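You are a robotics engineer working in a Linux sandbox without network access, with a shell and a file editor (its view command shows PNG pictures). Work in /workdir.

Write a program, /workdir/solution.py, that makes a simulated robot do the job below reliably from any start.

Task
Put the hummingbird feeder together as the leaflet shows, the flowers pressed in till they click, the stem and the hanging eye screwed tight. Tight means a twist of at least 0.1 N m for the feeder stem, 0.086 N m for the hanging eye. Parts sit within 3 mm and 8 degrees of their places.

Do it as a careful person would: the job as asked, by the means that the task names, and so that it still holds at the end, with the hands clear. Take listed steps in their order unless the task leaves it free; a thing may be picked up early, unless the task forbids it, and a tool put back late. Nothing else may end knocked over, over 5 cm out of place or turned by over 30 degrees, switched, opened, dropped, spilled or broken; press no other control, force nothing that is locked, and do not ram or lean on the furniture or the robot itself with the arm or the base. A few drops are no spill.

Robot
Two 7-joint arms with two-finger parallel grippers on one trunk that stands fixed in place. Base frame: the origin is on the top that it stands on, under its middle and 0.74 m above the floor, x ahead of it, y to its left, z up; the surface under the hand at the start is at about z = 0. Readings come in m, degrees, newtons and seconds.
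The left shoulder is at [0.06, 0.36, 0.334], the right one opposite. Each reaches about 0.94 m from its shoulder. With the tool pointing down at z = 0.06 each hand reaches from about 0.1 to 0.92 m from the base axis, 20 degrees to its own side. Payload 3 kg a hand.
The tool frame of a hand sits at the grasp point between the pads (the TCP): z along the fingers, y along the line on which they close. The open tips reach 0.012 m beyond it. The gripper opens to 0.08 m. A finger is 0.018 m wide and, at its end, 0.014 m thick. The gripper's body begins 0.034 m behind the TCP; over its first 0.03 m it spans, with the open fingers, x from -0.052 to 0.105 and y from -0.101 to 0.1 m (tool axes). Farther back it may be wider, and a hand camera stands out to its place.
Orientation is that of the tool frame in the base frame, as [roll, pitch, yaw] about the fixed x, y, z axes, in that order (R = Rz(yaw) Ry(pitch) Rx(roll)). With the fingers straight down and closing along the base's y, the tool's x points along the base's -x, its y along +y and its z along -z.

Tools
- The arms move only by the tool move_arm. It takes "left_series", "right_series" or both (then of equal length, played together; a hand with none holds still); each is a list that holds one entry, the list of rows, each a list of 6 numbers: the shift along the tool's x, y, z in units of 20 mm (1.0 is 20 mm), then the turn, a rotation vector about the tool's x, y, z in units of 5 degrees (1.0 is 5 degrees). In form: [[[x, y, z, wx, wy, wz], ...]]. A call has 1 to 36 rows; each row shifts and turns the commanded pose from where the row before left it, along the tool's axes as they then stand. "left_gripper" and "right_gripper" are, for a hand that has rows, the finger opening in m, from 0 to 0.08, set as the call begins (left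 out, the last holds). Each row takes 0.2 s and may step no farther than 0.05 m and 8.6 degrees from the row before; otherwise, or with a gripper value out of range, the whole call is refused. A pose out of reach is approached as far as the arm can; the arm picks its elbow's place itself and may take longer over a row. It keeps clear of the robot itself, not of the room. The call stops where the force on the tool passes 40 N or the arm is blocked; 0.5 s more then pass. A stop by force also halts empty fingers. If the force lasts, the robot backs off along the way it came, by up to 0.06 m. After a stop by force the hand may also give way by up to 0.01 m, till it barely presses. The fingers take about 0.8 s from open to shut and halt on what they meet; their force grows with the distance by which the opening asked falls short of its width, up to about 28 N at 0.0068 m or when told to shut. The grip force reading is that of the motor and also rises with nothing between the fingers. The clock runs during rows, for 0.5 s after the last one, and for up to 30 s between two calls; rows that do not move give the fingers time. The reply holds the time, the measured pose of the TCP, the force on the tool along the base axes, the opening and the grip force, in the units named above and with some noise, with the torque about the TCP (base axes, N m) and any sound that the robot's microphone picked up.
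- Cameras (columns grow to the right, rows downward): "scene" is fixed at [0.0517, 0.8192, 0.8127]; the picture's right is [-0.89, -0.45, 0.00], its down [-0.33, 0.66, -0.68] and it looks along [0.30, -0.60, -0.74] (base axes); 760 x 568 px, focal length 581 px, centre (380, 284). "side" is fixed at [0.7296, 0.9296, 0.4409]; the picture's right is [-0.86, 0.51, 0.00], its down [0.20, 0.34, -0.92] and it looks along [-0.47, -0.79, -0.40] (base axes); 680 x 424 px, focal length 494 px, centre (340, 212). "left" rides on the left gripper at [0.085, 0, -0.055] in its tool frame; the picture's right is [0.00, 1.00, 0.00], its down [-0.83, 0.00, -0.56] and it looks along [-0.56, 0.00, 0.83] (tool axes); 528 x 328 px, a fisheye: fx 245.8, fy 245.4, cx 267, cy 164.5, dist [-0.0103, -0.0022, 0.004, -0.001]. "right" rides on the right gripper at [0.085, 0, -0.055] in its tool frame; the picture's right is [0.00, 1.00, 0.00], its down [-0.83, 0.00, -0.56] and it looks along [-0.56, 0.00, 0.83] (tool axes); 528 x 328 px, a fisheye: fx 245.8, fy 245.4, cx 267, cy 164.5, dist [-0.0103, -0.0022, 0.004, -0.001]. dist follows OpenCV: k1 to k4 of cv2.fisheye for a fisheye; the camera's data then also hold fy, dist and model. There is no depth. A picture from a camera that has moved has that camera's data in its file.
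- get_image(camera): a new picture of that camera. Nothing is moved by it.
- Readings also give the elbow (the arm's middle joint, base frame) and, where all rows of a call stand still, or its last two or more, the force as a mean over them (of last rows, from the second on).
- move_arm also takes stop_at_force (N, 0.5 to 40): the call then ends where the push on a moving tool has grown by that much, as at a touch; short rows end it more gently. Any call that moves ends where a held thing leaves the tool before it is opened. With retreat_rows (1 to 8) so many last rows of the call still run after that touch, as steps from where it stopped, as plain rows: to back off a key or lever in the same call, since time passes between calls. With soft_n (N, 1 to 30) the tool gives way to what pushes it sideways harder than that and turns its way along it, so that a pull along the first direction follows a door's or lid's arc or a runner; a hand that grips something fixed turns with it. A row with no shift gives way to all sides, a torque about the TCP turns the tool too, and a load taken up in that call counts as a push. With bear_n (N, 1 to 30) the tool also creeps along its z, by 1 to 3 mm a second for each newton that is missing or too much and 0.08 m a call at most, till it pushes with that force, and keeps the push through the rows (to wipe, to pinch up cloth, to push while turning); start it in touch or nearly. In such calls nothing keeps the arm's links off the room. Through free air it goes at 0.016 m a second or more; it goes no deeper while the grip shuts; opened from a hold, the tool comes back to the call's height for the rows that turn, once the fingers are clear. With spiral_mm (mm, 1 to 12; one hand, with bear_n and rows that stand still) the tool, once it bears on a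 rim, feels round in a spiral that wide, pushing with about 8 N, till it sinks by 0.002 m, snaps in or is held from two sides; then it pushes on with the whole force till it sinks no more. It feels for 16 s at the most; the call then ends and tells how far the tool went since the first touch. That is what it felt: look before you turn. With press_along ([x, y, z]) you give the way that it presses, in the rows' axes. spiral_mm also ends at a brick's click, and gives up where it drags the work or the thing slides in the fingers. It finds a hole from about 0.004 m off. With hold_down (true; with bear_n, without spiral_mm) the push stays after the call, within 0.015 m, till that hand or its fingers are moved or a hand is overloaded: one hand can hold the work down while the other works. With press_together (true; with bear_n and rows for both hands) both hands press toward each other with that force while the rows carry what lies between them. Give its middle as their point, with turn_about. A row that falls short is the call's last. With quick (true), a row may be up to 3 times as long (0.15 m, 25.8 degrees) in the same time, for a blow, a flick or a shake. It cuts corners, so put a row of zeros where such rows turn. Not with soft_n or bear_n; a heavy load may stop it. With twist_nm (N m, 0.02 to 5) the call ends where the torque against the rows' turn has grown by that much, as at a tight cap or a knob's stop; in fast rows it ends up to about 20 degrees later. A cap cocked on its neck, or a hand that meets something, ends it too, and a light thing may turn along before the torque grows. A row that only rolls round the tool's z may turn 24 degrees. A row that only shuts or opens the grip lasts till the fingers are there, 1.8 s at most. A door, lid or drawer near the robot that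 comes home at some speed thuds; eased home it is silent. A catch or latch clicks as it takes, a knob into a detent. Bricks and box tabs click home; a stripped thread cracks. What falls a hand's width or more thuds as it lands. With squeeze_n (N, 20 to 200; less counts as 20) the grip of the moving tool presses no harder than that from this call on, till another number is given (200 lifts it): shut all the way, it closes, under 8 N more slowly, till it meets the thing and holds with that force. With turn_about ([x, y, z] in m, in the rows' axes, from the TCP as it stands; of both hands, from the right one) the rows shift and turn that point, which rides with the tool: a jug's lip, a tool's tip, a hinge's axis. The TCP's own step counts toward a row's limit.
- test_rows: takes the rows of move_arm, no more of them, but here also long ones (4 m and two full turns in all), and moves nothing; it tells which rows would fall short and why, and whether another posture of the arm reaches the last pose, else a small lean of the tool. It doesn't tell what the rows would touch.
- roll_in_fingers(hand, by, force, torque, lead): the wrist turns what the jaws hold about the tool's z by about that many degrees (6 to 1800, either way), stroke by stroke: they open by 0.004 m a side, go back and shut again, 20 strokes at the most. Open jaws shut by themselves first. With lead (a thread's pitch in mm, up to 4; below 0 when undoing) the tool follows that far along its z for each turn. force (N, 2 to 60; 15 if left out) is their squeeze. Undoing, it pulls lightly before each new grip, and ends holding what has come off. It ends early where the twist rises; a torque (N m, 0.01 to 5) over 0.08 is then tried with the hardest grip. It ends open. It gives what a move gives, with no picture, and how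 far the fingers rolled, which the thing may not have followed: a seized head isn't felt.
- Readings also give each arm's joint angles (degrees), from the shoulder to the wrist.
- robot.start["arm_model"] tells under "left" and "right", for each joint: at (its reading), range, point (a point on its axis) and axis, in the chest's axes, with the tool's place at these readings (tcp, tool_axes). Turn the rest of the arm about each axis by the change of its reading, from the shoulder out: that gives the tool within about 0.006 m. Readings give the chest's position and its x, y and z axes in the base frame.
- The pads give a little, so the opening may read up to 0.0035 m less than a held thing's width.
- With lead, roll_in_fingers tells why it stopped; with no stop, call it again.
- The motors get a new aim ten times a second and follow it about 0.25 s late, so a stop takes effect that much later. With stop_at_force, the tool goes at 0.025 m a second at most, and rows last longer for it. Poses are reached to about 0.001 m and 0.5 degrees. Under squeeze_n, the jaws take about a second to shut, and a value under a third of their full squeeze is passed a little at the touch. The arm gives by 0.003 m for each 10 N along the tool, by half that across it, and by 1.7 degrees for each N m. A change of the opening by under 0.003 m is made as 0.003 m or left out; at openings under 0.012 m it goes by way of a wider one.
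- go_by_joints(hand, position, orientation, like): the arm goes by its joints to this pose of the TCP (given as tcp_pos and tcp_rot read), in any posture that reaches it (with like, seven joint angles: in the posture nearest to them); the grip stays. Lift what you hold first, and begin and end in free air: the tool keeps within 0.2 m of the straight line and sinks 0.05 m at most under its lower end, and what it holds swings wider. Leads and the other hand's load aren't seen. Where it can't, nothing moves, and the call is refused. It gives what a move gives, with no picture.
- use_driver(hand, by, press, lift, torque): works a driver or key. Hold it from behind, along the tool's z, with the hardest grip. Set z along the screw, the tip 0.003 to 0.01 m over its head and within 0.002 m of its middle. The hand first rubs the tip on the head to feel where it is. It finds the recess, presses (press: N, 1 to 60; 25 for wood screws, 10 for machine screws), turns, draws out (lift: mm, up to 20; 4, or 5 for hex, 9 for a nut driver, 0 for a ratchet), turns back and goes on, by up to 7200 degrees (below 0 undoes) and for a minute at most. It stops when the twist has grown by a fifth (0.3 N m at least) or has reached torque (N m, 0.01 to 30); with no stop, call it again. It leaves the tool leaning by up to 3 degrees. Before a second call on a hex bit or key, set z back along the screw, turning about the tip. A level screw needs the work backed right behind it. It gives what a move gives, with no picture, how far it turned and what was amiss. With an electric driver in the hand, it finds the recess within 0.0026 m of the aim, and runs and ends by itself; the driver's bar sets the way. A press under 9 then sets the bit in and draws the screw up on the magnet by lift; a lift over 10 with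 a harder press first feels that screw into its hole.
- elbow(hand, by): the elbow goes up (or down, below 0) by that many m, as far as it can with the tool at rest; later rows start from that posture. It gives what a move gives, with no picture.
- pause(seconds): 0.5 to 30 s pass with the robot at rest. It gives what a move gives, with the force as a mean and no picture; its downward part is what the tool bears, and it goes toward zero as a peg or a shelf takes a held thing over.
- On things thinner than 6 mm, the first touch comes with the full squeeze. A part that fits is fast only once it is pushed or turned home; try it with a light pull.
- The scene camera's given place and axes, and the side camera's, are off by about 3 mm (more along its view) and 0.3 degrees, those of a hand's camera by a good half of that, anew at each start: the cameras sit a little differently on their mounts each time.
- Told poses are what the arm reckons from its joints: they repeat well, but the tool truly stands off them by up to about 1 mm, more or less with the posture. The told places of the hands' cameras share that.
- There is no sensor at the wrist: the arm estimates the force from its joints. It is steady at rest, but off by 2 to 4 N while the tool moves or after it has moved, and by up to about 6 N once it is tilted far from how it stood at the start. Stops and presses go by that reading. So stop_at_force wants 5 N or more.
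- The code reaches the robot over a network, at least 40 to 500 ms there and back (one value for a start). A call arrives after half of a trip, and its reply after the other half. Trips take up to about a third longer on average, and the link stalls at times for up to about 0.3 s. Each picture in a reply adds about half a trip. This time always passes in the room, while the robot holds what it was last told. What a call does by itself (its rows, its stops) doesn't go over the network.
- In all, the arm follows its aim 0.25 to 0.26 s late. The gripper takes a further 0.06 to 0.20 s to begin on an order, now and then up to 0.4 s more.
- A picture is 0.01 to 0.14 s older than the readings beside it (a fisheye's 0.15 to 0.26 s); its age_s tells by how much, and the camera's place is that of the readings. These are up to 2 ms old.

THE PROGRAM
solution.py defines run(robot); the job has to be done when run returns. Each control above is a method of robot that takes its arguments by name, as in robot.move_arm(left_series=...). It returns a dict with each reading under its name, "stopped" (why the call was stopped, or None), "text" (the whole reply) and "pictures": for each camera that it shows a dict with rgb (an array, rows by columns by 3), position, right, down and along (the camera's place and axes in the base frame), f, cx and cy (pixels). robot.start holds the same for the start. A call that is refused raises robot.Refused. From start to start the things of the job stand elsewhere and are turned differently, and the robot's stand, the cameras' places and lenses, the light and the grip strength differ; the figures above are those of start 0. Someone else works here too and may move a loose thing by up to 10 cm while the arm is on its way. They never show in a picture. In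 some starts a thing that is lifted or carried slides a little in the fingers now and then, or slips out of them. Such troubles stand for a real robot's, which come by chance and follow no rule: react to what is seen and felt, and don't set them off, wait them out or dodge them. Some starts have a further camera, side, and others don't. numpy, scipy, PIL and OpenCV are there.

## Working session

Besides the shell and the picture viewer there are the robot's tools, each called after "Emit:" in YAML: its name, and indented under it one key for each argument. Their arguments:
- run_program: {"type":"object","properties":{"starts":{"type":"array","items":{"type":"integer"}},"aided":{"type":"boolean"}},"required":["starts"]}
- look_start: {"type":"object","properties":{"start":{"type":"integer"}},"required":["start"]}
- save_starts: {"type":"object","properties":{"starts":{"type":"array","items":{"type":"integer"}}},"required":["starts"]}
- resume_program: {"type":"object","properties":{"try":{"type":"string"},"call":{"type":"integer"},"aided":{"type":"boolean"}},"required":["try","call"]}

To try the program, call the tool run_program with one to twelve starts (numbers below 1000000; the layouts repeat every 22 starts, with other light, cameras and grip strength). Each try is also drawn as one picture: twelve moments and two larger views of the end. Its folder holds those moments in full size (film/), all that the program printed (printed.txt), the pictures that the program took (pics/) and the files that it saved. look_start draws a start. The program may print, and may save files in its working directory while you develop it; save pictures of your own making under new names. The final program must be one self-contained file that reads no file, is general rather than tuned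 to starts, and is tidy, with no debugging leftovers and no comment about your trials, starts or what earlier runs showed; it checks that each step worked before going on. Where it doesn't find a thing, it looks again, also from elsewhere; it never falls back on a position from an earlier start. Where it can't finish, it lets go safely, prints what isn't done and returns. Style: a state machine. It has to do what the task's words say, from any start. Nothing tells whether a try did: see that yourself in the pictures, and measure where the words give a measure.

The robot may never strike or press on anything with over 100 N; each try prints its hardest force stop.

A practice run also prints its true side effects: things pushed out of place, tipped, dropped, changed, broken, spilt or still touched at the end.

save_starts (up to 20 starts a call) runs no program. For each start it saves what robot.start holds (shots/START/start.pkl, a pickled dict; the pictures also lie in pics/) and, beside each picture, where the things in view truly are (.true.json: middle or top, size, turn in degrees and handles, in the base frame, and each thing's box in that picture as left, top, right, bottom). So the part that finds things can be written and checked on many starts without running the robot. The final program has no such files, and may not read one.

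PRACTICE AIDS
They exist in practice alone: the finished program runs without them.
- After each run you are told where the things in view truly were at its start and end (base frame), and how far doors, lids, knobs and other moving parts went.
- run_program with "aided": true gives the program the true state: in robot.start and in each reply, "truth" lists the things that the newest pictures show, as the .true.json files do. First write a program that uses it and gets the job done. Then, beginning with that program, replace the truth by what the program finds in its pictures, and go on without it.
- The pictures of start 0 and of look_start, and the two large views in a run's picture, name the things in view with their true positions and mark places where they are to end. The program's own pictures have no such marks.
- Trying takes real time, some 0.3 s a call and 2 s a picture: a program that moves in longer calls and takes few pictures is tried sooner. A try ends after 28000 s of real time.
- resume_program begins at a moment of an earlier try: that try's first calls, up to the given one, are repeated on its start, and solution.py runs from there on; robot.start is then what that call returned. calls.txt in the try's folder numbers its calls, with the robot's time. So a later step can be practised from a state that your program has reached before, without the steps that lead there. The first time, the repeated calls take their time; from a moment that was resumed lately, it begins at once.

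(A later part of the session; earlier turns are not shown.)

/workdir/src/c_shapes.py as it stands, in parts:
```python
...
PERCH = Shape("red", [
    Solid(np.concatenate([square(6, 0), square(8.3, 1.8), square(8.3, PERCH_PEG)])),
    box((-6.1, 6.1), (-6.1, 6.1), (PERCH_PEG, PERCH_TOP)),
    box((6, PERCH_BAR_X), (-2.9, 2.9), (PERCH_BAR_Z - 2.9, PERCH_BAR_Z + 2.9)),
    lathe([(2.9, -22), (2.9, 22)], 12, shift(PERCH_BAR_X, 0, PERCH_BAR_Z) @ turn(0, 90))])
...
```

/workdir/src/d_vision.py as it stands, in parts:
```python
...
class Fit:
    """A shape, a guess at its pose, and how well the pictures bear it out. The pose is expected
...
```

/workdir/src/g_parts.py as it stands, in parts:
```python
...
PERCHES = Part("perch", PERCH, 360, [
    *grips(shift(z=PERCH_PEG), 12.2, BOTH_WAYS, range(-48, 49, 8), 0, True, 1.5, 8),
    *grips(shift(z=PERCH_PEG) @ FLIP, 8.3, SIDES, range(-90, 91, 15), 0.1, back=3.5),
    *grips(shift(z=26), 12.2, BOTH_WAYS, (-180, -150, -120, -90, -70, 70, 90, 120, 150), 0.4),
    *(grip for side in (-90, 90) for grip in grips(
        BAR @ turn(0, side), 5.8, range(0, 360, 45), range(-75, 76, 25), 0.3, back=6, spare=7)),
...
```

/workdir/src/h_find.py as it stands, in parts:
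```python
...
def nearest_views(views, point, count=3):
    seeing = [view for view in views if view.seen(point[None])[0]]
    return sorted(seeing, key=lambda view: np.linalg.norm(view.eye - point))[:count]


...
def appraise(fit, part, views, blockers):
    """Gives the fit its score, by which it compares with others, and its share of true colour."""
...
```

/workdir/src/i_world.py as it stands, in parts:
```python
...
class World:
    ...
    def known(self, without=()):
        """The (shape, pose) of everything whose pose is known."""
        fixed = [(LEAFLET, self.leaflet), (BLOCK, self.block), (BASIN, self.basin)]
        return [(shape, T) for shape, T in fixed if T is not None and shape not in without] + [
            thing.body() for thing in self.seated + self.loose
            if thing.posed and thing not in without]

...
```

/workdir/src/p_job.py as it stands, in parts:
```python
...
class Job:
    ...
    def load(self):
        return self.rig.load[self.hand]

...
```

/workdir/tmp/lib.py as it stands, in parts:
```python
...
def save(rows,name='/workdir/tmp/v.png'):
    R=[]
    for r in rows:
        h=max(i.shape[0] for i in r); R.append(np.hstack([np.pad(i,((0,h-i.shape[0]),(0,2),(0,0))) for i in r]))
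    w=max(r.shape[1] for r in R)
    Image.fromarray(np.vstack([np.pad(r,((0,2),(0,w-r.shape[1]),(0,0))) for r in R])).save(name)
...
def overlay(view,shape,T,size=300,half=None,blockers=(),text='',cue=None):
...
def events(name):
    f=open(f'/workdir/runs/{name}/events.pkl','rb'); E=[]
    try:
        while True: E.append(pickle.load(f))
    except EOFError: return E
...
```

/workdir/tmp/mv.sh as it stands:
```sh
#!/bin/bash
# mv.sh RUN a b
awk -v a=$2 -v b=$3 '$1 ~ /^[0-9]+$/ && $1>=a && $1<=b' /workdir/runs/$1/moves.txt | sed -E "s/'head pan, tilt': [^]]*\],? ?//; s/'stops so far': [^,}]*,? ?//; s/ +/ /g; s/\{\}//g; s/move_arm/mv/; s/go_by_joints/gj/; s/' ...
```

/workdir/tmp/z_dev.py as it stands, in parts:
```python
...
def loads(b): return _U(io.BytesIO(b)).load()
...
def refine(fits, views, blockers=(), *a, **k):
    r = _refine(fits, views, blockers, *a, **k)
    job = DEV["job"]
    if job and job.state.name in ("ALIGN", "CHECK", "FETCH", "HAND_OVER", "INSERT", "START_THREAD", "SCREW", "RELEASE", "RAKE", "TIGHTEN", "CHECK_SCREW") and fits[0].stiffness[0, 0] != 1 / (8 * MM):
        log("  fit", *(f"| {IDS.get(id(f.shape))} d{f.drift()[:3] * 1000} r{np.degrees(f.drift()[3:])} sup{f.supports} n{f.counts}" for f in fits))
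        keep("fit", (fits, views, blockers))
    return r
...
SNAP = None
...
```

```bash
cd /workdir; export OMP_NUM_THREADS=1 OPENBLAS_NUM_THREADS=1; tmp/mv.sh 033_start127 292 322 150 | grep -v pause; tmp/mv.sh 033_start127 378 386 150 | grep -v pause; sed -n '/^\[29[0-9] /,/^\[391/p' runs/033_start127/log.txt | grep COVER | cut -c1-200
```

```text
292 gj right  [482.9 137.6 146.8] F [-0.2 0.2 -0.2] M [-0.23 -0.09 -0.02] gap 80.1 0.1 
293 mv left  [342.2 19.5 107. ] F [ 0. -1. -1.2] M [ 0.25 -0.19 0.03] gap 13.0 26.3 
297 mv left  [342. 18.7 74.9] F [0.4 1.1 0.2] M [-0.12 -0.09 -0.05] gap 13.0 26.0 
301 mv left  [342.2 18.8 69.1] F [ 0.6 -0.3 0.8] M [-0.01 0. -0.04] gap 13.0 25.8 
302 mv left {stop_at_force: 10} [342.3 18.9 65.2] F [0.4 1.7 0.4] M [-0.08 0.03 -0.11] gap 13.0 26.4 stopped in row 1 (left hand): the force on the to
303 mv left  [342.4 18.6 65.2] F [ 1.4 4.5 10.6] M [ 0.03 -0.03 -0.08] gap 13.0 25.6 
304 mv left  [342.6 18.1 65.2] F [-0.7 3.1 17.3] M [-0.03 0.02 -0.06] gap 13.0 26.1 
305 mv left  [342.4 18.7 65. ] F [-0.5 0.9 1.9] M [ 0.01 -0.1 -0.02] gap 13.0 25.6 
306 mv left  [341.3 19. 69.2] F [-0.3 -0.2 -0.5] M [ 0.04 -0.06 -0.15] gap 13.0 25.8 
307 mv left {stop_at_force: 10} [341.3 19.2 64.8] F [-0.1 0.2 -0.2] M [-0.12 -0.04 0.09] gap 13.0 25.9 stopped in row 1 (left hand): the force on the 
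308 mv left  [341.4 19. 64.8] F [0.3 2.1 9.4] M [-0.01 -0.09 0.11] gap 13.0 25.9 
309 mv left  [341.3 19. 64.8] F [-1.2 4.3 16.9] M [ 0. -0.08 0.11] gap 13.0 25.8 
310 mv left  [340.8 18.8 64.7] F [0.1 0.6 1.4] M [-0.03 0.06 0.12] gap 13.0 26.1 
311 mv left  [343. 18.4 69.1] F [ 0.3 0. -1.2] M [-0.1 -0.15 0.07] gap 13.0 26.2 
312 mv left {stop_at_force: 10} [342.9 18.1 64.8] F [0.2 0.5 0.3] M [-0.13 -0.11 0.17] gap 13.0 26.5 stopped in row 1 (left hand): the force on the to
313 mv left  [343. 18.1 64.8] F [-2.2 3.9 10.8] M [-0.07 -0.1 0.18] gap 13.0 26.1 
314 mv left  [343.4 17.8 64.7] F [-3. 5.9 18.3] M [-0.12 -0.11 0.11] gap 13.0 25.6 
315 mv left  [343.4 17.8 64.7] F [-0.4 1.2 0.7] M [-0.18 -0.13 0.09] gap 13.0 26.1 
316 mv left  [341.1 18.4 69.4] F [ 1.7 0.7 -0.2] M [-0.1 0.08 0.03] gap 13.0 25.8 
317 mv left {stop_at_force: 10} [340.8 18.4 64.2] F [0. 0.7 0.2] M [ 0.08 -0.09 0.13] gap 13.0 25.8 stopped in row 1 (left hand): the force on the too
318 mv left  [340.8 18.2 64.1] F [-3.2 1.9 11.2] M [ 0.11 -0.01 0.19] gap 13.0 26.5 
319 mv left  [340.9 18.2 64.1] F [-4.2 4.7 19.1] M [ 0.15 -0.02 0.2 ] gap 13.0 26.2 
320 mv left  [341.3 18.4 64.1] F [ 1. -0.3 1.4] M [ 0.15 -0.06 0.2 ] gap 13.0 26.0 
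321 mv left  [342.9 18.9 69.6] F [0.5 0.4 0.1] M [-0.01 -0.01 -0.05] gap 13.0 26.0 
322 mv left {stop_at_force: 10} [343. 19.8 64.4] F [ 0.2 -0.5 0.7] M [-0.04 0.01 0.21] gap 13.0 25.7 stopped in row 1 (left hand): the force on the to
378 mv left  [341.8 16.6 57.5] F [-3.5 5.3 29.1] M [ 0.14 0.43 -0.04] gap 13.0 25.8 {the hardest at 40 N}
379 mv left  [341.2 17.6 57.7] F [ 1.1 -0.2 3.4] M [-0.01 0.04 -0.03] gap 13.0 26.0 {the hardest at 40 N}
380 mv left  [342.1 19.3 67.8] F [ 1.6 -1.1 0. ] M [ 0.06 0.14 -0.19] gap 13.0 26.1 {the hardest at 40 N}
381 mv left {stop_at_force: 10} [342.6 18.7 58.1] F [1.7 0.5 3.4] M [-0.2 0.07 0.14] gap 13.0 26.2 stopped in row 1 (left hand): the force on the tool
382 mv left  [343. 18.4 57.6] F [ 0.3 3.2 10.1] M [-0.26 0.15 -0.09] gap 13.0 26.7 {the hardest at 40 N}
383 mv left  [343.1 18.4 57.5] F [-1.5 4.5 19.3] M [-0.21 0.29 -0.04] gap 13.0 26.5 {the hardest at 40 N}
384 mv left  [343.2 18.4 57.2] F [-2.7 6.6 29. ] M [-0.08 0.58 -0.11] gap 13.0 26.0 {heard: snap, the hardest at 40 N}
385 mv left  [342.8 18.2 57.4] F [2.5 0. 4.1] M [-0.23 0.37 -0.16] gap 13.0 25.6 {the hardest at 40 N}
386 mv left {left_gripper: 0.022} [342.8 18.7 57.5] F [0.1 0.2 4. ] M [-0.38 -0.14 -0.12] gap 22.2 0.5 {the hardest at 40 N}
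[296 541s]   fit | FLOWER d[ 0.14 -0.05 -0.19] r[0.08 0.13 0.22] sup[0.7  0.33] n[49 15] | COVER d[-0.08 -0.5  -0.48] r[-0.14 -0.14 -0.05] sup[0.79 0.87] n[175 229]
[300 546s]   fit | FLOWER d[-0.16  0.17  0.42] r[-0.03  0.22  0.96] sup[0.82 0.24] n[56  9] | COVER d[-0.21  0.19  0.18] r[-0.05 -0.06 -0.  ] sup[0.79 0.81] n[161 223]
[334 599s]   fit | FLOWER d[ 0.29 -0.22 -0.18] r[-0.09 -0.04  0.31] sup[0.73 0.  ] n[51  0] | COVER d[ 1.4  -1.41 -0.07] r[-0.04 -0.01  0.34] sup[0.75 0.83] n[131 200]
[368 652s]   fit | FLOWER d[ 0.89 -0.76 -0.55] r[-0.11 -0.03  0.2 ] sup[0.79 0.29] n[54  8] | COVER d[ 0.28 -0.9   0.14] r[-0.08 -0.14  0.15] sup[0.8  0.79] n[147 197]
[391 689s]   fit | FLOWER d[ 0.87  0.92 -0.37] r[ 0.4  -2.31  1.94] sup[0.83 0.89] n[105  91] | COVER d[ 0.29  0.93 -0.22] r[-0.2  -0.16  0.13] sup[0.85 0.85] n[193 205]
```

```bash
cd /workdir; export OMP_NUM_THREADS=1 OPENBLAS_NUM_THREADS=1; cat > tmp/t54.py <<'E'
# t54.py RUN a b: the last two-body fit of each call in a..b
exec(open('/workdir/tmp/lib.py').read())
name,a,b=sys.argv[1],int(sys.argv[2]),int(sys.argv[3]); rows=[]
for k,t,bb in events(name):
    if t=='fit' and a<=k<=b:
        fits,views,bl=loads(bb)
        if len(fits)==2:
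            r=[]
            for v in views[:2]:
                for f in fits: r.append(overlay(v,f.shape,f.T,280,half=None if f is fits[0] else None,blockers=list(bl)+[(o.shape,o.T) for o in fits if o is not f],text=str(k)))
            rows.append(r)
save(rows[:int(sys.argv[4]) if len(sys.argv)>4 else 4])
E
python tmp/t54.py 033_start127 298 392
```

```text
(no output)
```

View /workdir/tmp/v.png

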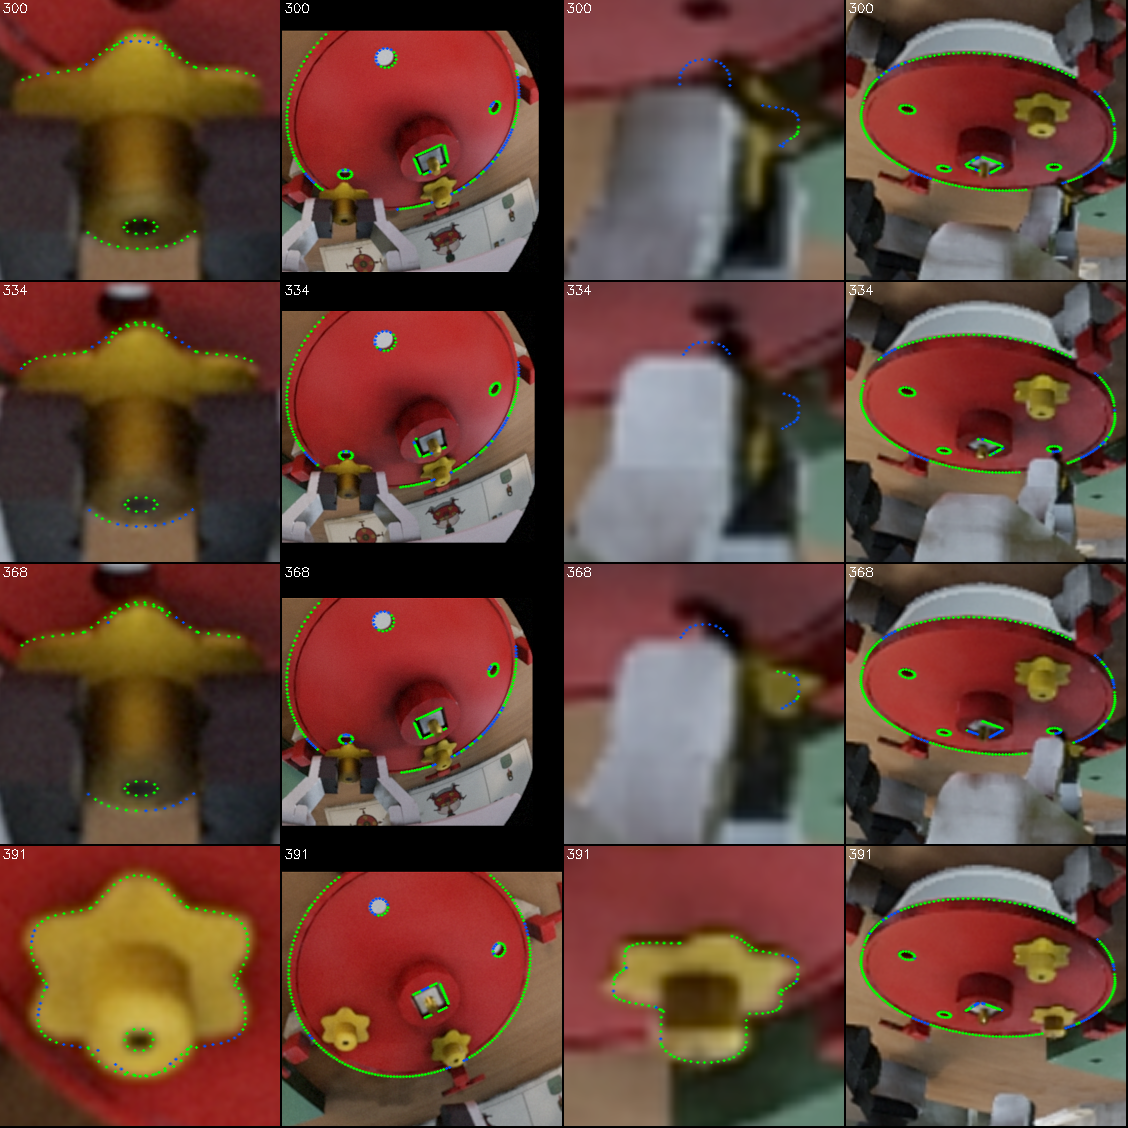

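```bash
cd /workdir; export OMP_NUM_THREADS=1 OPENBLAS_NUM_THREADS=1; cat > tmp/hops.py <<'E'
import sys,re,numpy as np
name,a,b=sys.argv[1],int(sys.argv[2]),int(sys.argv[3]); line=''
for l in open(f'/workdir/runs/{name}/moves.txt'):
    m=re.match(r'(\d+) move_arm \w+ (\{.*?\}) \[(.*?)\] F \[(.*?)\].*gap (\S+)',l)
    if not m or not a<=int(m[1])<=b: continue
    p=np.array(m[3].split(),float); F=np.array(m[4].split(),float)
    if 'stop_at_force' in m[2]: print(line); line='%s xy %.1f %.1f g%s z %.1f'%(m[1],p[0],p[1],m[5],p[2])
    elif F[2]>6: line+=' | %.1f %.0fN(%.0f)'%(p[2],F[2],np.hypot(*F[:2]))
    if 'stopped in' in l and 'stop_at' not in m[2]: line+=' STOP'
    if 'snap' in l: line+=' SNAP'
print(line)
E
python tmp/hops.py 033_start127 262 265;python tmp/hops.py 033_start127 301 386; python tmp/hops.py 033_start131 314 542; python tmp/hops.py 033_start131 576 579
```

```text
263 xy 396.7 71.3 g12.8 z 59.5 SNAP

302 xy 342.3 18.9 g13.0 z 65.2 | 65.2 11N(5) | 65.2 17N(3)
307 xy 341.3 19.2 g13.0 z 64.8 | 64.8 9N(2) | 64.8 17N(4)
312 xy 342.9 18.1 g13.0 z 64.8 | 64.8 11N(4) | 64.7 18N(7)
317 xy 340.8 18.4 g13.0 z 64.2 | 64.1 11N(4) | 64.1 19N(6)
322 xy 343.0 19.8 g13.0 z 64.4 | 64.4 11N(3) | 64.4 19N(6)
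327 xy 341.8 16.8 g13.0 z 64.5 | 64.5 12N(3) | 64.5 20N(6)
336 xy 346.7 16.7 g13.0 z 65.0 | 64.6 9N(2) | 64.6 18N(5)
341 xy 343.4 18.2 g13.0 z 64.2 | 64.1 11N(3) | 64.1 19N(6)
346 xy 347.0 15.5 g13.0 z 64.8 | 64.7 11N(4) | 64.7 19N(7)
351 xy 343.4 16.1 g13.0 z 64.6 | 64.5 11N(4) | 64.5 19N(7)
356 xy 343.9 18.7 g13.0 z 64.7 | 64.3 9N(4) | 64.3 17N(6)
361 xy 346.2 14.1 g13.0 z 64.4 | 64.4 12N(4) | 64.4 19N(7)
370 xy 347.0 16.2 g13.0 z 64.6 | 64.6 10N(4) | 64.5 18N(7)
375 xy 342.1 16.8 g13.0 z 58.2 | 57.7 11N(1) | 57.7 19N(3) | 57.5 29N(6)
381 xy 342.6 18.7 g13.0 z 58.1 | 57.6 10N(3) | 57.5 19N(5) | 57.2 29N(7) SNAP

315 xy 421.4 197.5 g12.9 z 65.0 | 64.8 8N(2) | 64.7 14N(5)
320 xy 419.9 196.0 g12.9 z 59.3 | 58.7 8N(1) | 58.6 14N(1) | 58.3 23N(6)
326 xy 421.0 197.7 g12.9 z 65.1 | 65.1 8N(4) | 65.0 13N(5)
331 xy 422.3 196.4 g12.9 z 59.1 | 58.4 9N(3) | 58.3 15N(5) | 58.3 24N(7)
337 xy 419.2 196.1 g12.9 z 65.2 | 65.2 8N(3) | 65.2 13N(2)
342 xy 422.4 196.8 g12.9 z 58.9 | 58.4 9N(1) | 58.3 16N(6) | 58.2 24N(9)
352 xy 421.3 199.2 g12.9 z 65.1 | 65.3 8N(1) | 65.3 14N(4)
357 xy 421.4 195.8 g12.9 z 59.2 | 58.5 10N(1) | 58.5 17N(1) | 58.4 24N(4)
363 xy 423.2 200.2 g12.9 z 65.1 | 65.1 9N(3) | 65.1 13N(2)
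368 xy 422.3 196.0 g12.9 z 59.2 | 58.4 7N(2) | 58.3 15N(1) | 58.3 23N(6)
374 xy 419.8 196.3 g12.9 z 65.2 | 65.3 8N(1) | 65.3 14N(3)
379 xy 424.3 198.9 g12.9 z 65.2 | 65.2 8N(0) | 65.2 14N(2)
388 xy 422.7 199.3 g12.9 z 65.0 | 65.0 8N(3) | 65.0 13N(3)
393 xy 421.8 193.5 g12.9 z 65.4 | 65.4 10N(3) | 65.4 16N(6)
398 xy 419.7 195.9 g12.9 z 65.3 | 65.3 10N(2) | 65.3 16N(4)
403 xy 425.9 198.7 g12.9 z 65.3 | 65.3 9N(3) | 65.3 14N(2)
408 xy 423.4 200.6 g12.9 z 65.0 | 65.0 9N(1) | 65.0 15N(4)
413 xy 420.5 193.6 g12.9 z 65.6 | 65.6 10N(4) | 65.6 16N(4)
422 xy 426.7 204.3 g12.9 z 65.1 | 65.2 8N(4) | 65.2 14N(5)
427 xy 427.3 201.5 g12.9 z 65.1 | 65.1 10N(2) | 65.1 15N(5)
432 xy 422.4 201.5 g12.9 z 65.3 | 65.2 9N(1) | 65.1 15N(5)
437 xy 426.9 199.8 g12.9 z 59.0 | 58.4 9N(1) | 58.3 15N(1) | 58.2 23N(7)
443 xy 421.5 200.6 g12.9 z 65.3 | 65.1 9N(3) | 65.1 14N(3)
448 xy 428.0 202.6 g12.9 z 65.1 | 65.1 9N(2) | 65.1 15N(5)
457 xy 425.8 203.5 g12.9 z 65.3 | 65.1 9N(4) | 65.2 15N(6)
462 xy 428.9 200.7 g12.9 z 65.2 | 65.1 8N(2) | 65.1 13N(1)
467 xy 423.8 201.0 g12.9 z 65.2 | 65.2 8N(0) | 65.2 14N(3)
472 xy 430.2 202.6 g12.9 z 65.2 | 65.2 10N(3) | 65.2 16N(5)
477 xy 427.2 206.8 g12.9 z 65.2 | 65.2 9N(3) | 65.2 14N(4)
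482 xy 426.3 197.7 g12.9 z 65.2 | 65.2 9N(3) | 65.2 14N(4)
491 xy 427.2 203.2 g12.9 z 59.2 | 58.3 9N(1) | 58.3 16N(3) | 58.1 24N(7)
497 xy 430.5 205.7 g12.9 z 65.0 | 65.0 9N(3) | 65.0 14N(4)
503 xy 448.0 354.9 g80.0 z 156.3
520 xy 429.5 205.7 g12.9 z 64.9 | 64.8 10N(3) | 64.7 14N(4)
525 xy 429.0 206.1 g12.9 z 59.3 | 58.6 8N(1) | 58.5 14N(3) | 58.4 23N(5)
531 xy 429.3 206.4 g12.9 z 58.9 | 58.5 9N(3) | 58.3 16N(4) | 58.3 23N(4)
537 xy 429.8 204.8 g12.9 z 59.2 | 58.3 8N(3) | 58.2 17N(4) | 58.0 28N(7) SNAP

577 xy 362.4 172.0 g12.9 z 59.9 SNAP
```

```bash
cd /workdir; cat > tmp/snaps.py <<'E'
import sys,re,glob,numpy as np
for d in sorted(sum((glob.glob(f'/workdir/runs/{r}_start*') for r in sys.argv[1:]),[])):
    L=[l for l in open(d+'/moves.txt') if re.match(r'\d+ move_arm',l)]; out=[]
    for i,l in enumerate(L):
        if "'snap'" in l:
            k=i
            while 'stop_at_force' not in L[k]: k-=1
            g=lambda l:re.match(r'(\d+) move_arm (\w+) (\{.*?\}) \[(.*?)\] F \[(.*?)\]',l)
            out.append('%s%s[%s] z%.1f'%(g(l)[2][0],i-k,' '.join('%.0f'%float(g(x)[5].split()[2]) for x in L[k+1:i+1]),float(g(l)[4].split()[2])))
    print(d.split('/')[-1],' | '.join(out))
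E
python tmp/snaps.py 030 031 032 033
```

```text
030_start0 r1[9] z57.6 | r0[] z58.6 | l0[] z60.6 | l0[] z59.7
030_start10 l0[] z63.4 | l0[] z57.6 | r0[] z58.1 | r2[-1 12] z59.7
030_start11 
030_start12 l3[1 7 17] z57.8 | r0[] z62.6 | l3[2 13 16] z59.0 | r0[] z60.9
031_start11 l0[] z59.7 | r0[] z61.7 | r0[] z62.4 | r0[] z60.6
031_start13 l0[] z62.9 | r0[] z61.5 | r0[] z60.9 | l0[] z57.9
031_start14 l0[] z58.9 | l0[] z57.9 | r3[10 17 29] z57.1 | r0[] z61.4
031_start19 r0[] z62.1 | r0[] z58.0 | l0[] z59.1
031_start5 l0[] z59.9 | l0[] z57.6 | l0[] z58.0 | l0[] z58.2
031_start9 r0[] z58.7 | l0[] z64.0 | l0[] z58.8 | l0[] z59.0
032_start16 r0[] z58.5 | r0[] z57.8 | r0[] z59.7 | l0[] z59.2
032_start18 l0[] z59.8 | r0[] z64.7 | r0[] z59.1 | r0[] z60.8
032_start19 r0[] z58.9 | r0[] z57.7 | l0[] z62.8 | l0[] z58.9
032_start7 r0[] z58.0 | l0[] z59.6 | l3[16 27 6] z57.3 | l0[] z57.3
032_start8 l0[] z59.0 | l0[] z59.2 | l0[] z59.7 | r0[] z60.8
032_start9 r0[] z58.0 | l0[] z61.0 | l0[] z63.0 | l0[] z63.2
033_start111 r0[] z58.9 | l0[] z59.6 | r0[] z58.2 | l0[] z64.4
033_start112 l0[] z57.6 | l0[] z59.3 | r0[] z59.0 | r0[] z61.2
033_start113 r0[] z59.5 | r2[10 14] z61.5 | l2[9 14] z57.8 | l0[] z57.6
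033_start114 r0[] z60.3 | r0[] z58.0 | r0[] z59.3 | l0[] z58.1
033_start116 r0[] z57.3 | l0[] z61.6 | l0[] z58.8 | l0[] z59.1
033_start127 l0[] z59.5 | l3[10 19 29] z57.2 | r0[] z61.0 | l0[] z61.8
033_start130 
033_start131 r3[8 17 28] z58.0 | r0[] z59.9 | r0[] z58.0 | l0[] z58.2
```

```bash
cd /workdir; for r in 127 131 116; do grep -n "stops so far" runs/033_start$r/moves.txt | python -c "
import sys,re
last=0
for l in sys.stdin:
    n=int(re.search(r\"stops so far': '?(\d+)\",l)[1])
    if n>last: print($r,re.sub(r' +',' ',l.split(':',1)[1])[:210]); last=n
"; done; grep -B3 -A3 "stops so far" runs/033_start116/texts.txt | head -12 | cut -c1-300
```

```text
127 322 move_arm left {'stop_at_force': 10} [343. 19.8 64.4] F [ 0.2 -0.5 0.7] M [-0.04 0.01 0.21] gap 13.0 25.7 stopped in row 1 (left hand): the force on the tool passed its limit a {'stops so far': '1, the harde
127 356 move_arm left {'stop_at_force': 10} [343.9 18.7 64.7] F [ 2. 0.3 -1.1] M [-0.05 0.02 -0.15] gap 13.0 26.1 stopped in row 1 (left hand): the force on the tool passed its limit a {'stops so far': '2, the hard
127 361 move_arm left {'stop_at_force': 10} [346.2 14.1 64.4] F [0. 1.2 2.7] M [-0.16 0.03 -0.06] gap 13.0 26.1 stopped in row 1 (left hand): the force on the tool passed its limit a {'stops so far': '3, the hardes
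127 370 move_arm left {'stop_at_force': 10} [347. 16.2 64.6] F [-0.3 -0.2 0.1] M [-0.2 -0.17 -0.01] gap 13.0 26.0 stopped in row 1 (left hand): the force on the tool passed its limit a {'stops so far': '4, the hard
127 381 move_arm left {'stop_at_force': 10} [342.6 18.7 58.1] F [1.7 0.5 3.4] M [-0.2 0.07 0.14] gap 13.0 26.2 stopped in row 1 (left hand): the force on the tool passed its limit a {'stops so far': '5, the hardest
131 374 move_arm right {'stop_at_force': 10} [419.8 196.3 65.2] F [0. 0.3 1.5] M [-0.08 -0.21 0.01] gap 12.9 39.4 stopped in row 1 (right hand): the force on the tool passed its limit {'stops so far': '1, the harde
131 432 move_arm right {'stop_at_force': 10} [422.4 201.5 65.3] F [0.7 0.9 1.4] M [-0.12 -0.09 0.01] gap 12.9 38.6 stopped in row 1 (right hand): the force on the tool passed its limit {'stops so far': '2, the hard
131 443 move_arm right {'stop_at_force': 10} [421.5 200.6 65.3] F [-0.5 -0.8 3. ] M [-0.1 -0.02 -0.11] gap 12.9 39.2 stopped in row 1 (right hand): the force on the tool passed its limit {'stops so far': '3, the ha
131 457 move_arm right {'stop_at_force': 10} [425.8 203.5 65.3] F [-0.5 0.7 0.6] M [ 0.02 0.05 -0.04] gap 12.9 39.0 stopped in row 1 (right hand): the force on the tool passed its limit {'stops so far': '4, the har
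131 467 move_arm right {'stop_at_force': 10} [423.8 201. 65.2] F [-0.1 -0.6 1.1] M [ 0.06 -0.11 0.12] gap 12.9 38.9 stopped in row 1 (right hand): the force on the tool passed its limit {'stops so far': '5, the har
131 472 move_arm right {'stop_at_force': 10} [430.2 202.6 65.2] F [ 0.6 -0.1 2.6] M [-0.04 -0.04 0.02] gap 12.9 39.6 stopped in row 1 (right hand): the force on the tool passed its limit {'stops so far': '6, the ha
116 138 move_arm right {'stop_at_force': 10} [207.2 110.4 48.3] F [ 1.4 -0.6 2.1] M [0.13 0. 0.03] gap 12.3 32.8 stopped in row 1 (right hand): the force on the tool passed its limit {'stops so far': '1, the hardes
right joints allow a turn about the tool's z of: [260.0, -140.0]
chest position: [-0.0, 0.0001, 0.3342]
chest axes: [[1.0, 0.0, 0.0], [0.0, 1.0, 0.0], [0.0, 0.0, 1.0]]
stops so far: 1, the hardest at 40 N
stopped in row 1 (right hand): the force on the tool passed its limit at 40 N (the readings are from after the stop); the commanded pose is now the measured one
139 t: 185.6
left_tcp_pos: [0.3418, 0.0617, 0.1003]
--
right joints allow a turn about the tool's z of: [260.0, -140.0]
chest position: [-0.0, 0.0001, 0.3342]
chest axes: [[1.0, 0.0, 0.0], [0.0, 1.0, 0.0], [0.0, 0.0, 1.0]]
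stops so far: 1, the hardest at 40 N
```

```bash
cd /workdir; sed -n '/^class Fit/,/^def refine/p' src/d_vision.py; sed -n '/^def appraise/,/^def find_pose/p;/^def best_fit/,/^def /p;/^def find_basin/,/^def find_cover(/p' src/h_find.py; sed -n '/^BASIN_RIM/,/^COVER =/p;/^QUARTERS/,/^COVER_AND/p' src/c_shapes.py | head -60
```

```text
class Fit:
    """A shape, a guess at its pose, and how well the pictures bear it out. The pose is expected
    within sigma of the first guess: mm along, then degrees about, the given axes."""

    def __init__(self, shape, T, sigma=(20, 20, 20, 40, 40, 40), axes=np.eye(3), pivot=None):
        self.shape, self.T, self.guess = shape, T, T
        self.pivot = shape.middle if pivot is None else pivot
        self.stiffness = np.kron(np.eye(2), axes.T) / np.concatenate(
            [np.multiply(sigma[:3], MM), np.radians(sigma[3:])])[:, None]
        self.support, self.supports, self.counts = 0.0, [], []
        self.score, self.purities = -np.inf, []

    def merit(self):
        return self.support * np.sum(self.counts)

    def drift(self):
        return np.concatenate([apply(self.T, self.pivot) - apply(self.guess, self.pivot),
                               rotvec(self.T[:3, :3] @ self.guess[:3, :3].T)])

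    def advance(self, step):
        pivot = apply(self.T, self.pivot)
        self.T = pose(pivot) @ nudge(step) @ pose(-pivot) @ self.T


def contour_rows(shape, T, view, blockers, reach):
    """Every visible contour point as a row: the point, its outward direction, the offset, weight
    and scale of its edge, and whether it belongs to a hole."""
    rows = [np.zeros((0, 10))]
    for cue, points, outward in shape.contours(apply(inv(T), view.eye)):
        points, outward = apply(T, points), outward @ T[:3, :3].T
        seen = view.seen(points, blockers)
        if seen.any():
            points, outward = points[seen], outward[seen]
            rows.append(np.column_stack([points, outward,
                                         *measure_edges(view, cue, points, outward, reach),
                                         np.full(len(points), cue == "dark")]))
    return np.concatenate(rows)


def refine(fits, views, blockers=(), reaches=(7, 7, 5, 3, 3, 2, 2), slack=0.5):
def best_fit(shape, guesses, views, blockers=(), sigma=FLAT):
    views = nearest_views(views, apply(guesses[0], shape.middle)) or views
    fits = [refine([Fit(shape, T, sigma)], views, blockers, slack=1) for T in guesses]
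    return max(fits, key=lambda fit: fit.support)


def table_ends(chart):
def find_basin(chart):
    """The open basin; the four sockets tell how it is turned."""
    pale = chart.map("pale", SOCKET_TOP * MM)
    red = cv2.dilate(chart.map("red", GUARD_TOP * MM), np.ones((7, 7)))
    xy, score = chart.best_match(pale - 2 * red, (0.3, ring(0, 25)), (0.7, ring(25, 70)),
                                 (-1, ring(80, 105)))
    if score < 0.3:
        return None
    image = pale + chart.map("red", SOCKET_TOP * MM)
    x, y = np.moveaxis((chart.xy - xy) / MM, 2, 0)
    sockets = np.sum((image * np.exp(4j * np.arctan2(y, x)))[ring(83, 99)(x, y)])
    yaw = np.degrees(np.angle(sockets)) / 4
    return best_fit(BASIN, [pose((*xy, 0)) @ turn(2, yaw + a) for a in (-4, 4)], chart.views).T


def perch_marks(yaw):
    def test(x, y):
        off = np.radians(wrap(heading((x, y)) - yaw, 90))
        out, across = np.hypot(x, y) * np.cos(off), np.hypot(x, y) * np.abs(np.sin(off))
        return (out > 84) & (out < 124) & (across < np.where(out > 116, 22, 5))
    return test


def find_covered_basin(chart):
    """Roughly where the basin stands, by the four perches that stick out all round."""
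    red = chart.map("red", 0.036)
    xy, score, yaw = max(((*chart.best_match(red, (1, perch_marks(yaw)), (-1, ring(84, 135))), yaw)
                          for yaw in range(0, 90, 4)), key=lambda match: match[1])
    return pose((*xy, 0)) @ turn(2, yaw) if score > 0.15 else None


def find_cover(chart):
def appraise(fit, part, views, blockers):
    """Gives the fit its score, by which it compares with others, and its share of true colour."""
    centre = apply(fit.T, part.shape.middle)
    rates = np.array([Patch(view, centre, part.shape, part.cell / 2, 32, blockers).rate(
        part.shape, fit.T) for view in views])
    fit.purities = rates[:, 0] / np.maximum(rates[:, 1], 1)
    fit.score = (rates[:, 0].mean() * (0.5 + 0.5 * fit.support)
                 + 30 * hole_contrast(part.shape, fit.T, views, blockers))
    return fit


def find_pose(part, centre, views, blockers, ground, former=()):
QUARTERS = [turn(2, a) for a in (0, 90, 180, 270)]

PERCH_PEG, PERCH_TOP, PERCH_BAR_X, PERCH_BAR_Z = 18.2, 35.8, 30.0, 23.0
PERCH = Shape("red", [
    Solid(np.concatenate([square(6, 0), square(8.3, 1.8), square(8.3, PERCH_PEG)])),
    box((-6.1, 6.1), (-6.1, 6.1), (PERCH_PEG, PERCH_TOP)),
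    box((6, PERCH_BAR_X), (-2.9, 2.9), (PERCH_BAR_Z - 2.9, PERCH_BAR_Z + 2.9)),
    lathe([(2.9, -22), (2.9, 22)], 12, shift(PERCH_BAR_X, 0, PERCH_BAR_Z) @ turn(0, 90))])

FLOWER_PEG, FLOWER_DISC, FLOWER_TOP = 10.5, 13.0, 24.0
PETAL = np.array([(x, s * y, z) for x, y in ((0, 3), (10.2, 6.4), (14.4, 2.6), (15.3, 0.9))
                  for s in (-1, 1) for z in (FLOWER_PEG, FLOWER_DISC)])
FLOWER = Shape("yellow", [
    lathe([(3, 0), (4, 1.5), (4, FLOWER_PEG)], 16),
    lathe([(6.7, FLOWER_DISC), (6.7, FLOWER_TOP - 1), (5.7, FLOWER_TOP)], 16),
    *(Solid(apply(turn(2, a), PETAL)) for a in range(0, 360, 60))],
    [loop_edges(circle(1.8, FLOWER_TOP, 10))])

EYE_NUT, EYE_RING_Z, EYE_RING_RADIUS = 14.5, 25.4, 11.0
RING_PIECE = np.concatenate([apply(turn(1, a), circle(2.1, 0, 8, (EYE_RING_RADIUS, 0)))
                             for a in (-11.25, 11.25)])
EYE = Shape("brass", [
    lathe([(12, 0), (12, EYE_NUT - 0.7), (11.3, EYE_NUT)]),
    *(Solid(apply(shift(z=EYE_RING_Z) @ turn(1, a), RING_PIECE))
      for a in np.arange(-225, 46, 22.5))], [loop_edges(circle(2.7, 0, 14)[::-1], -UP)])

STEM_NUT, STEM_COLLAR, STEM_ROD, STEM_TOP = 16.4, 72.2, 141.8, 150.0
STEM = Shape("brass", [
    lathe([(13, 0), (13, STEM_NUT - 1), (12, STEM_NUT)]),
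    lathe([(5.8, STEM_NUT), (5.8, STEM_COLLAR - 3.3)], 16),
    lathe([(10.7, STEM_COLLAR - 3.3), (10.7, STEM_COLLAR)]),
    lathe([(2.9, STEM_COLLAR), (2.9, STEM_ROD)], 12),
    lathe([(2.5, STEM_ROD), (2.5, STEM_TOP)], 12)])

BEAD_TOP = 18.0
BEAD = Shape("green", [lathe([(8.4, 0), (11.3, 3.5), (12.4, 7), (12.4, 11), (11.3, 14.5),
                              (8.4, BEAD_TOP)])],
             [loop_edges(circle(4.6, BEAD_TOP, 20)), loop_edges(circle(4.6, 0, 20)[::-1], -UP)])

MOAT_RIM, MOAT_TOP = 28.0, 30.0
MOAT = Shape("green", [lathe([(25.2, 0), (26.1, MOAT_RIM)], 36),
                       lathe([(7.8, MOAT_RIM), (7.8, MOAT_TOP)], 16)],
             [loop_edges(circle(23.4, MOAT_RIM, 60)), loop_edges(circle(3.4, MOAT_TOP, 16)),
              loop_edges(circle(7.8, MOAT_TOP, 32)[::-1])], 5)

GUARD_DOME, GUARD_TOP = 28.3, 48.0
GUARD = Shape("red", [lathe([(14.9, GUARD_DOME), (14.9, GUARD_TOP)], 32)],
              [loop_edges(circle(3.5, GUARD_TOP, 16))], 7,
              [lathe([(70, 0), (45, 19), (14, GUARD_DOME - 0.5)], 32)])

COVER_PLATE, COVER_TOP, PORT_RADIUS = 6.1, 22.0, 53.0
COVER = Shape("red", [
    lathe([(76.3, 0), (76.3, COVER_PLATE)], 64), lathe([(17, COVER_PLATE), (17, COVER_TOP)], 32)],
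    [loop_edges(square(16.9, COVER_TOP)),
     *(loop_edges(apply(Q, circle(4.45, COVER_PLATE, 16, (PORT_RADIUS, 0)))) for Q in QUARTERS)], 7)

SOCKET_RADIUS, SOCKET_TOP, BASIN_RIM, POST_TOP, STUD_TOP = 90.1, 28.0, 33.8, 56.0, 64.0
STUD = Shape("brass", [lathe([(2.5, POST_TOP), (2.5, STUD_TOP)], 12)])
BASIN = Shape("pale", [
    lathe([(63, 0), (75.1, BASIN_RIM)], 64),
```

```bash
cd /workdir; export OMP_NUM_THREADS=1 OPENBLAS_NUM_THREADS=1; sed -n '/^BASIN = /,/^COVER_AND/p' src/c_shapes.py; sed -n '/^def nearest_views/,/^def best_fit/p' src/h_find.py; cat > tmp/t55.py <<'E'
exec(open('/workdir/tmp/lib.py').read())
for d in sorted(glob.glob('/workdir/runs/03[123]_start*')):
    name=d.split('/')[-1]; E=events(name); n=0
    for i,(k,t,b) in enumerate(E):
        if t=='survey' and k>60 and n<3:
            nxt=next(bb for kk,tt,bb in E[i:] if tt.startswith('state')); w=loads(nxt).world
            ps=[t for t in w.seated if t.part is PERCHES]
            if len(ps)<2: continue
            views=loads(b); n+=1; out=[]
            for p in ps:
                vs=nearest_views(views,p.centre); bl=w.known([p])
                f=appraise(refine([Fit(PERCH,p.T,(2,2,1,2,2,3))],vs,bl,slack=1),PERCHES,vs,bl)
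                out.append('%.2f/%s'%(f.support,','.join('%.1f'%x for x in f.purities)))
            print(name,k,len(w.seated),*out,flush=True)
E
python tmp/t55.py
```

```text
BASIN = Shape("pale", [
    lathe([(63, 0), (75.1, BASIN_RIM)], 64),
    *(box((SOCKET_RADIUS - 9, SOCKET_RADIUS + 9), (-9, 9), (0, SOCKET_TOP), Q) for Q in QUARTERS),
    *(box((60, SOCKET_RADIUS - 9), (-3.2, 3.2), (2, SOCKET_TOP - 2), Q) for Q in QUARTERS)],
    [loop_edges(apply(Q, square(8.8, SOCKET_TOP, (SOCKET_RADIUS, 0)))) for Q in QUARTERS], 6,
    [box((-8, 8), (-8, 8), (BASIN_RIM, POST_TOP)), *STUD.solids])

PERCH_SEATS = [Q @ shift(SOCKET_RADIUS, 0, SOCKET_TOP - PERCH_PEG) for Q in QUARTERS]
COVER_AND_PERCHES = Shape("red", [
def nearest_views(views, point, count=3):
    seeing = [view for view in views if view.seen(point[None])[0]]
    return sorted(seeing, key=lambda view: np.linalg.norm(view.eye - point))[:count]


def best_fit(shape, guesses, views, blockers=(), sigma=FLAT):
031_start11 397 7 0.82/0.8,0.5,0.7 0.83/0.7,0.7,0.8 0.84/0.6,0.6,0.5 0.76/0.3,0.7,0.5
031_start11 880 14 0.80/0.7,0.6,0.9 0.78/0.4,0.8,0.7 0.89/0.6,0.5,0.6 0.84/0.5,0.8,0.7
031_start11 932 14 0.77/0.6,0.7,-0.0 0.78/0.3,0.6,0.8 0.65/-0.3,0.6,0.3 0.69/0.6,0.7,0.1
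031_start13 170 2 0.90/0.4,0.5,0.6 0.87/0.8,0.8,0.7
031_start13 363 5 0.89/0.6,0.7,0.1 0.80/0.9,0.9,0.8 0.88/0.3,0.4,0.7 0.91/0.8,0.8,0.7
031_start13 480 7 0.73/0.0,0.5,0.7 0.77/0.9,0.7,0.7 0.69/0.5,0.5 0.77/0.7,0.5,0.7
031_start14 854 13 0.71/0.8,0.6,0.1 0.82/0.8,0.6,0.8 0.90/0.7,0.6,0.4 0.86/0.8,0.6,-1.0
031_start19 248 3 0.86/0.9,0.6,0.7 0.88/0.7,0.5,0.7 0.83/0.7,0.8,0.8
031_start19 316 3 0.89/0.8,0.7,0.5 0.84/0.4,0.8,0.6 0.72/-0.1,0.8,0.5
031_start19 599 8 0.76/0.8,0.5,0.4 0.86/0.7,0.5,0.6 0.85/0.9,0.6,0.8 0.87/0.6,0.6,0.4
031_start9 977 13 0.75/0.6,0.5,0.6 0.82/0.8,0.7,0.7 0.89/0.5,0.5,0.4 0.79/0.8,-0.5,0.8
031_start9 1003 13 0.83/0.8,0.5,0.7 0.85/0.8,0.8,0.6 0.90/0.7,0.4,0.6 0.69/0.7,0.3,0.8
031_start9 1030 13 0.86/0.8,0.7,0.7 0.84/0.9,0.7,0.7 0.88/0.6,0.3,0.6 0.81/0.3,0.8,0.7
032_start18 253 4 0.89/0.8,0.7,0.7 0.89/0.7,0.3,0.7 0.86/0.8,0.7,0.7 0.82/0.8,0.7,0.6
032_start18 782 13 0.83/0.5,0.7,0.3 0.87/0.7,0.5,0.6 0.82/0.7,0.9,0.7 0.82/0.7,0.9,-0.4
032_start19 781 13 0.89/0.8,0.7,0.6 0.85/0.9,0.3,-1.0 0.77/0.7,0.2,0.2 0.77/0.6,0.7,-0.8
032_start19 819 13 0.82/0.9,0.0,0.5 0.70/0.5,0.7,0.5 0.83/0.7,0.4,0.7 0.79/0.4,-0.1,0.5
032_start7 437 8 0.85/0.6,0.8,0.6 0.88/0.6,0.7,0.7 0.71/0.2,0.4,0.5 0.75/0.4,0.7,0.4
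032_start9 404 7 0.87/0.9,0.8,0.7 0.89/0.8,0.9,0.8 0.86/0.5,0.4,0.5 0.79/0.6,0.7,0.7
033_start111 359 7 0.89/0.6,0.5,0.4 0.80/0.9,0.8,0.9 0.75/-0.3,0.4,0.5 0.87/0.8,0.6,0.7
033_start111 1046 14 0.82/0.7,0.3,0.7 0.78/0.9,0.8,0.9 0.89/0.4,-1.0,0.6 0.81/0.6,0.6,0.8
033_start111 1095 14 0.74/-0.3,0.5,0.0 0.85/0.9,0.8,0.8 0.78/0.0,0.4,-0.6 0.80/0.8,0.8,0.7
033_start114 316 6 0.79/0.6,0.3,0.9 0.82/0.7,0.8,0.7 0.87/0.4,0.4,0.5 0.00/-0.8,-1.0,-0.8
033_start114 771 13 0.87/0.9,0.8,0.4 0.76/0.4,0.5,0.7 0.87/0.5,0.4,0.6 0.00/-1.0,-1.0,-1.0
033_start116 610 10 0.87/0.8,0.8,0.6 0.84/0.8,0.8,0.7 0.82/0.4,0.5,0.3 0.89/0.7,0.5,0.7
033_start131 182 3 0.87/0.7,0.6,0.7 0.86/0.7,0.6,0.5 0.84/0.6,0.5,0.6
033_start131 987 13 0.84/0.7,0.5,0.7 0.85/0.8,0.5,0.7 0.88/0.7,0.7,0.8 0.74/0.7,0.5,-0.2
```

```bash
cd /workdir; ls start0/pics shots/20/pics; python -c "
import json
d=json.load(open('shots/20/pics/000_scene.true.json'))
print({k:(v if k!='things' else v[:2]) for k,v in d.items()})"
```

```text
shots/20/pics:
000_left.json
000_left.png
000_left.true.json
000_right.json
000_right.png
000_right.true.json
000_scene.json
000_scene.png
000_scene.true.json
000_side.json
000_side.png
000_side.true.json

start0/pics:
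000_left.json
000_left.png
000_right.json
000_right.png
000_scene.json
000_scene.png
000_side.json
000_side.png
{'time_s': 0.0, 'things': [{'name': 'feeder basin', 'centre': [0.17, 0.174, 0.032], 'size': [0.198, 0.198, 0.064], 'yaw': 84.0, 'tilt': 0, 'foot_top_z': [0.0, 0.064], 'box': [374, 237, 452, 303]}, {'name': 'feeder cover', 'centre': [0.335, 0.43, 0.011], 'size': [0.153, 0.153, 0.022], 'yaw': -3.0, 'tilt': 0, 'foot_top_z': [0.0, 0.022], 'box': [287, 324, 368, 388]}]}
```

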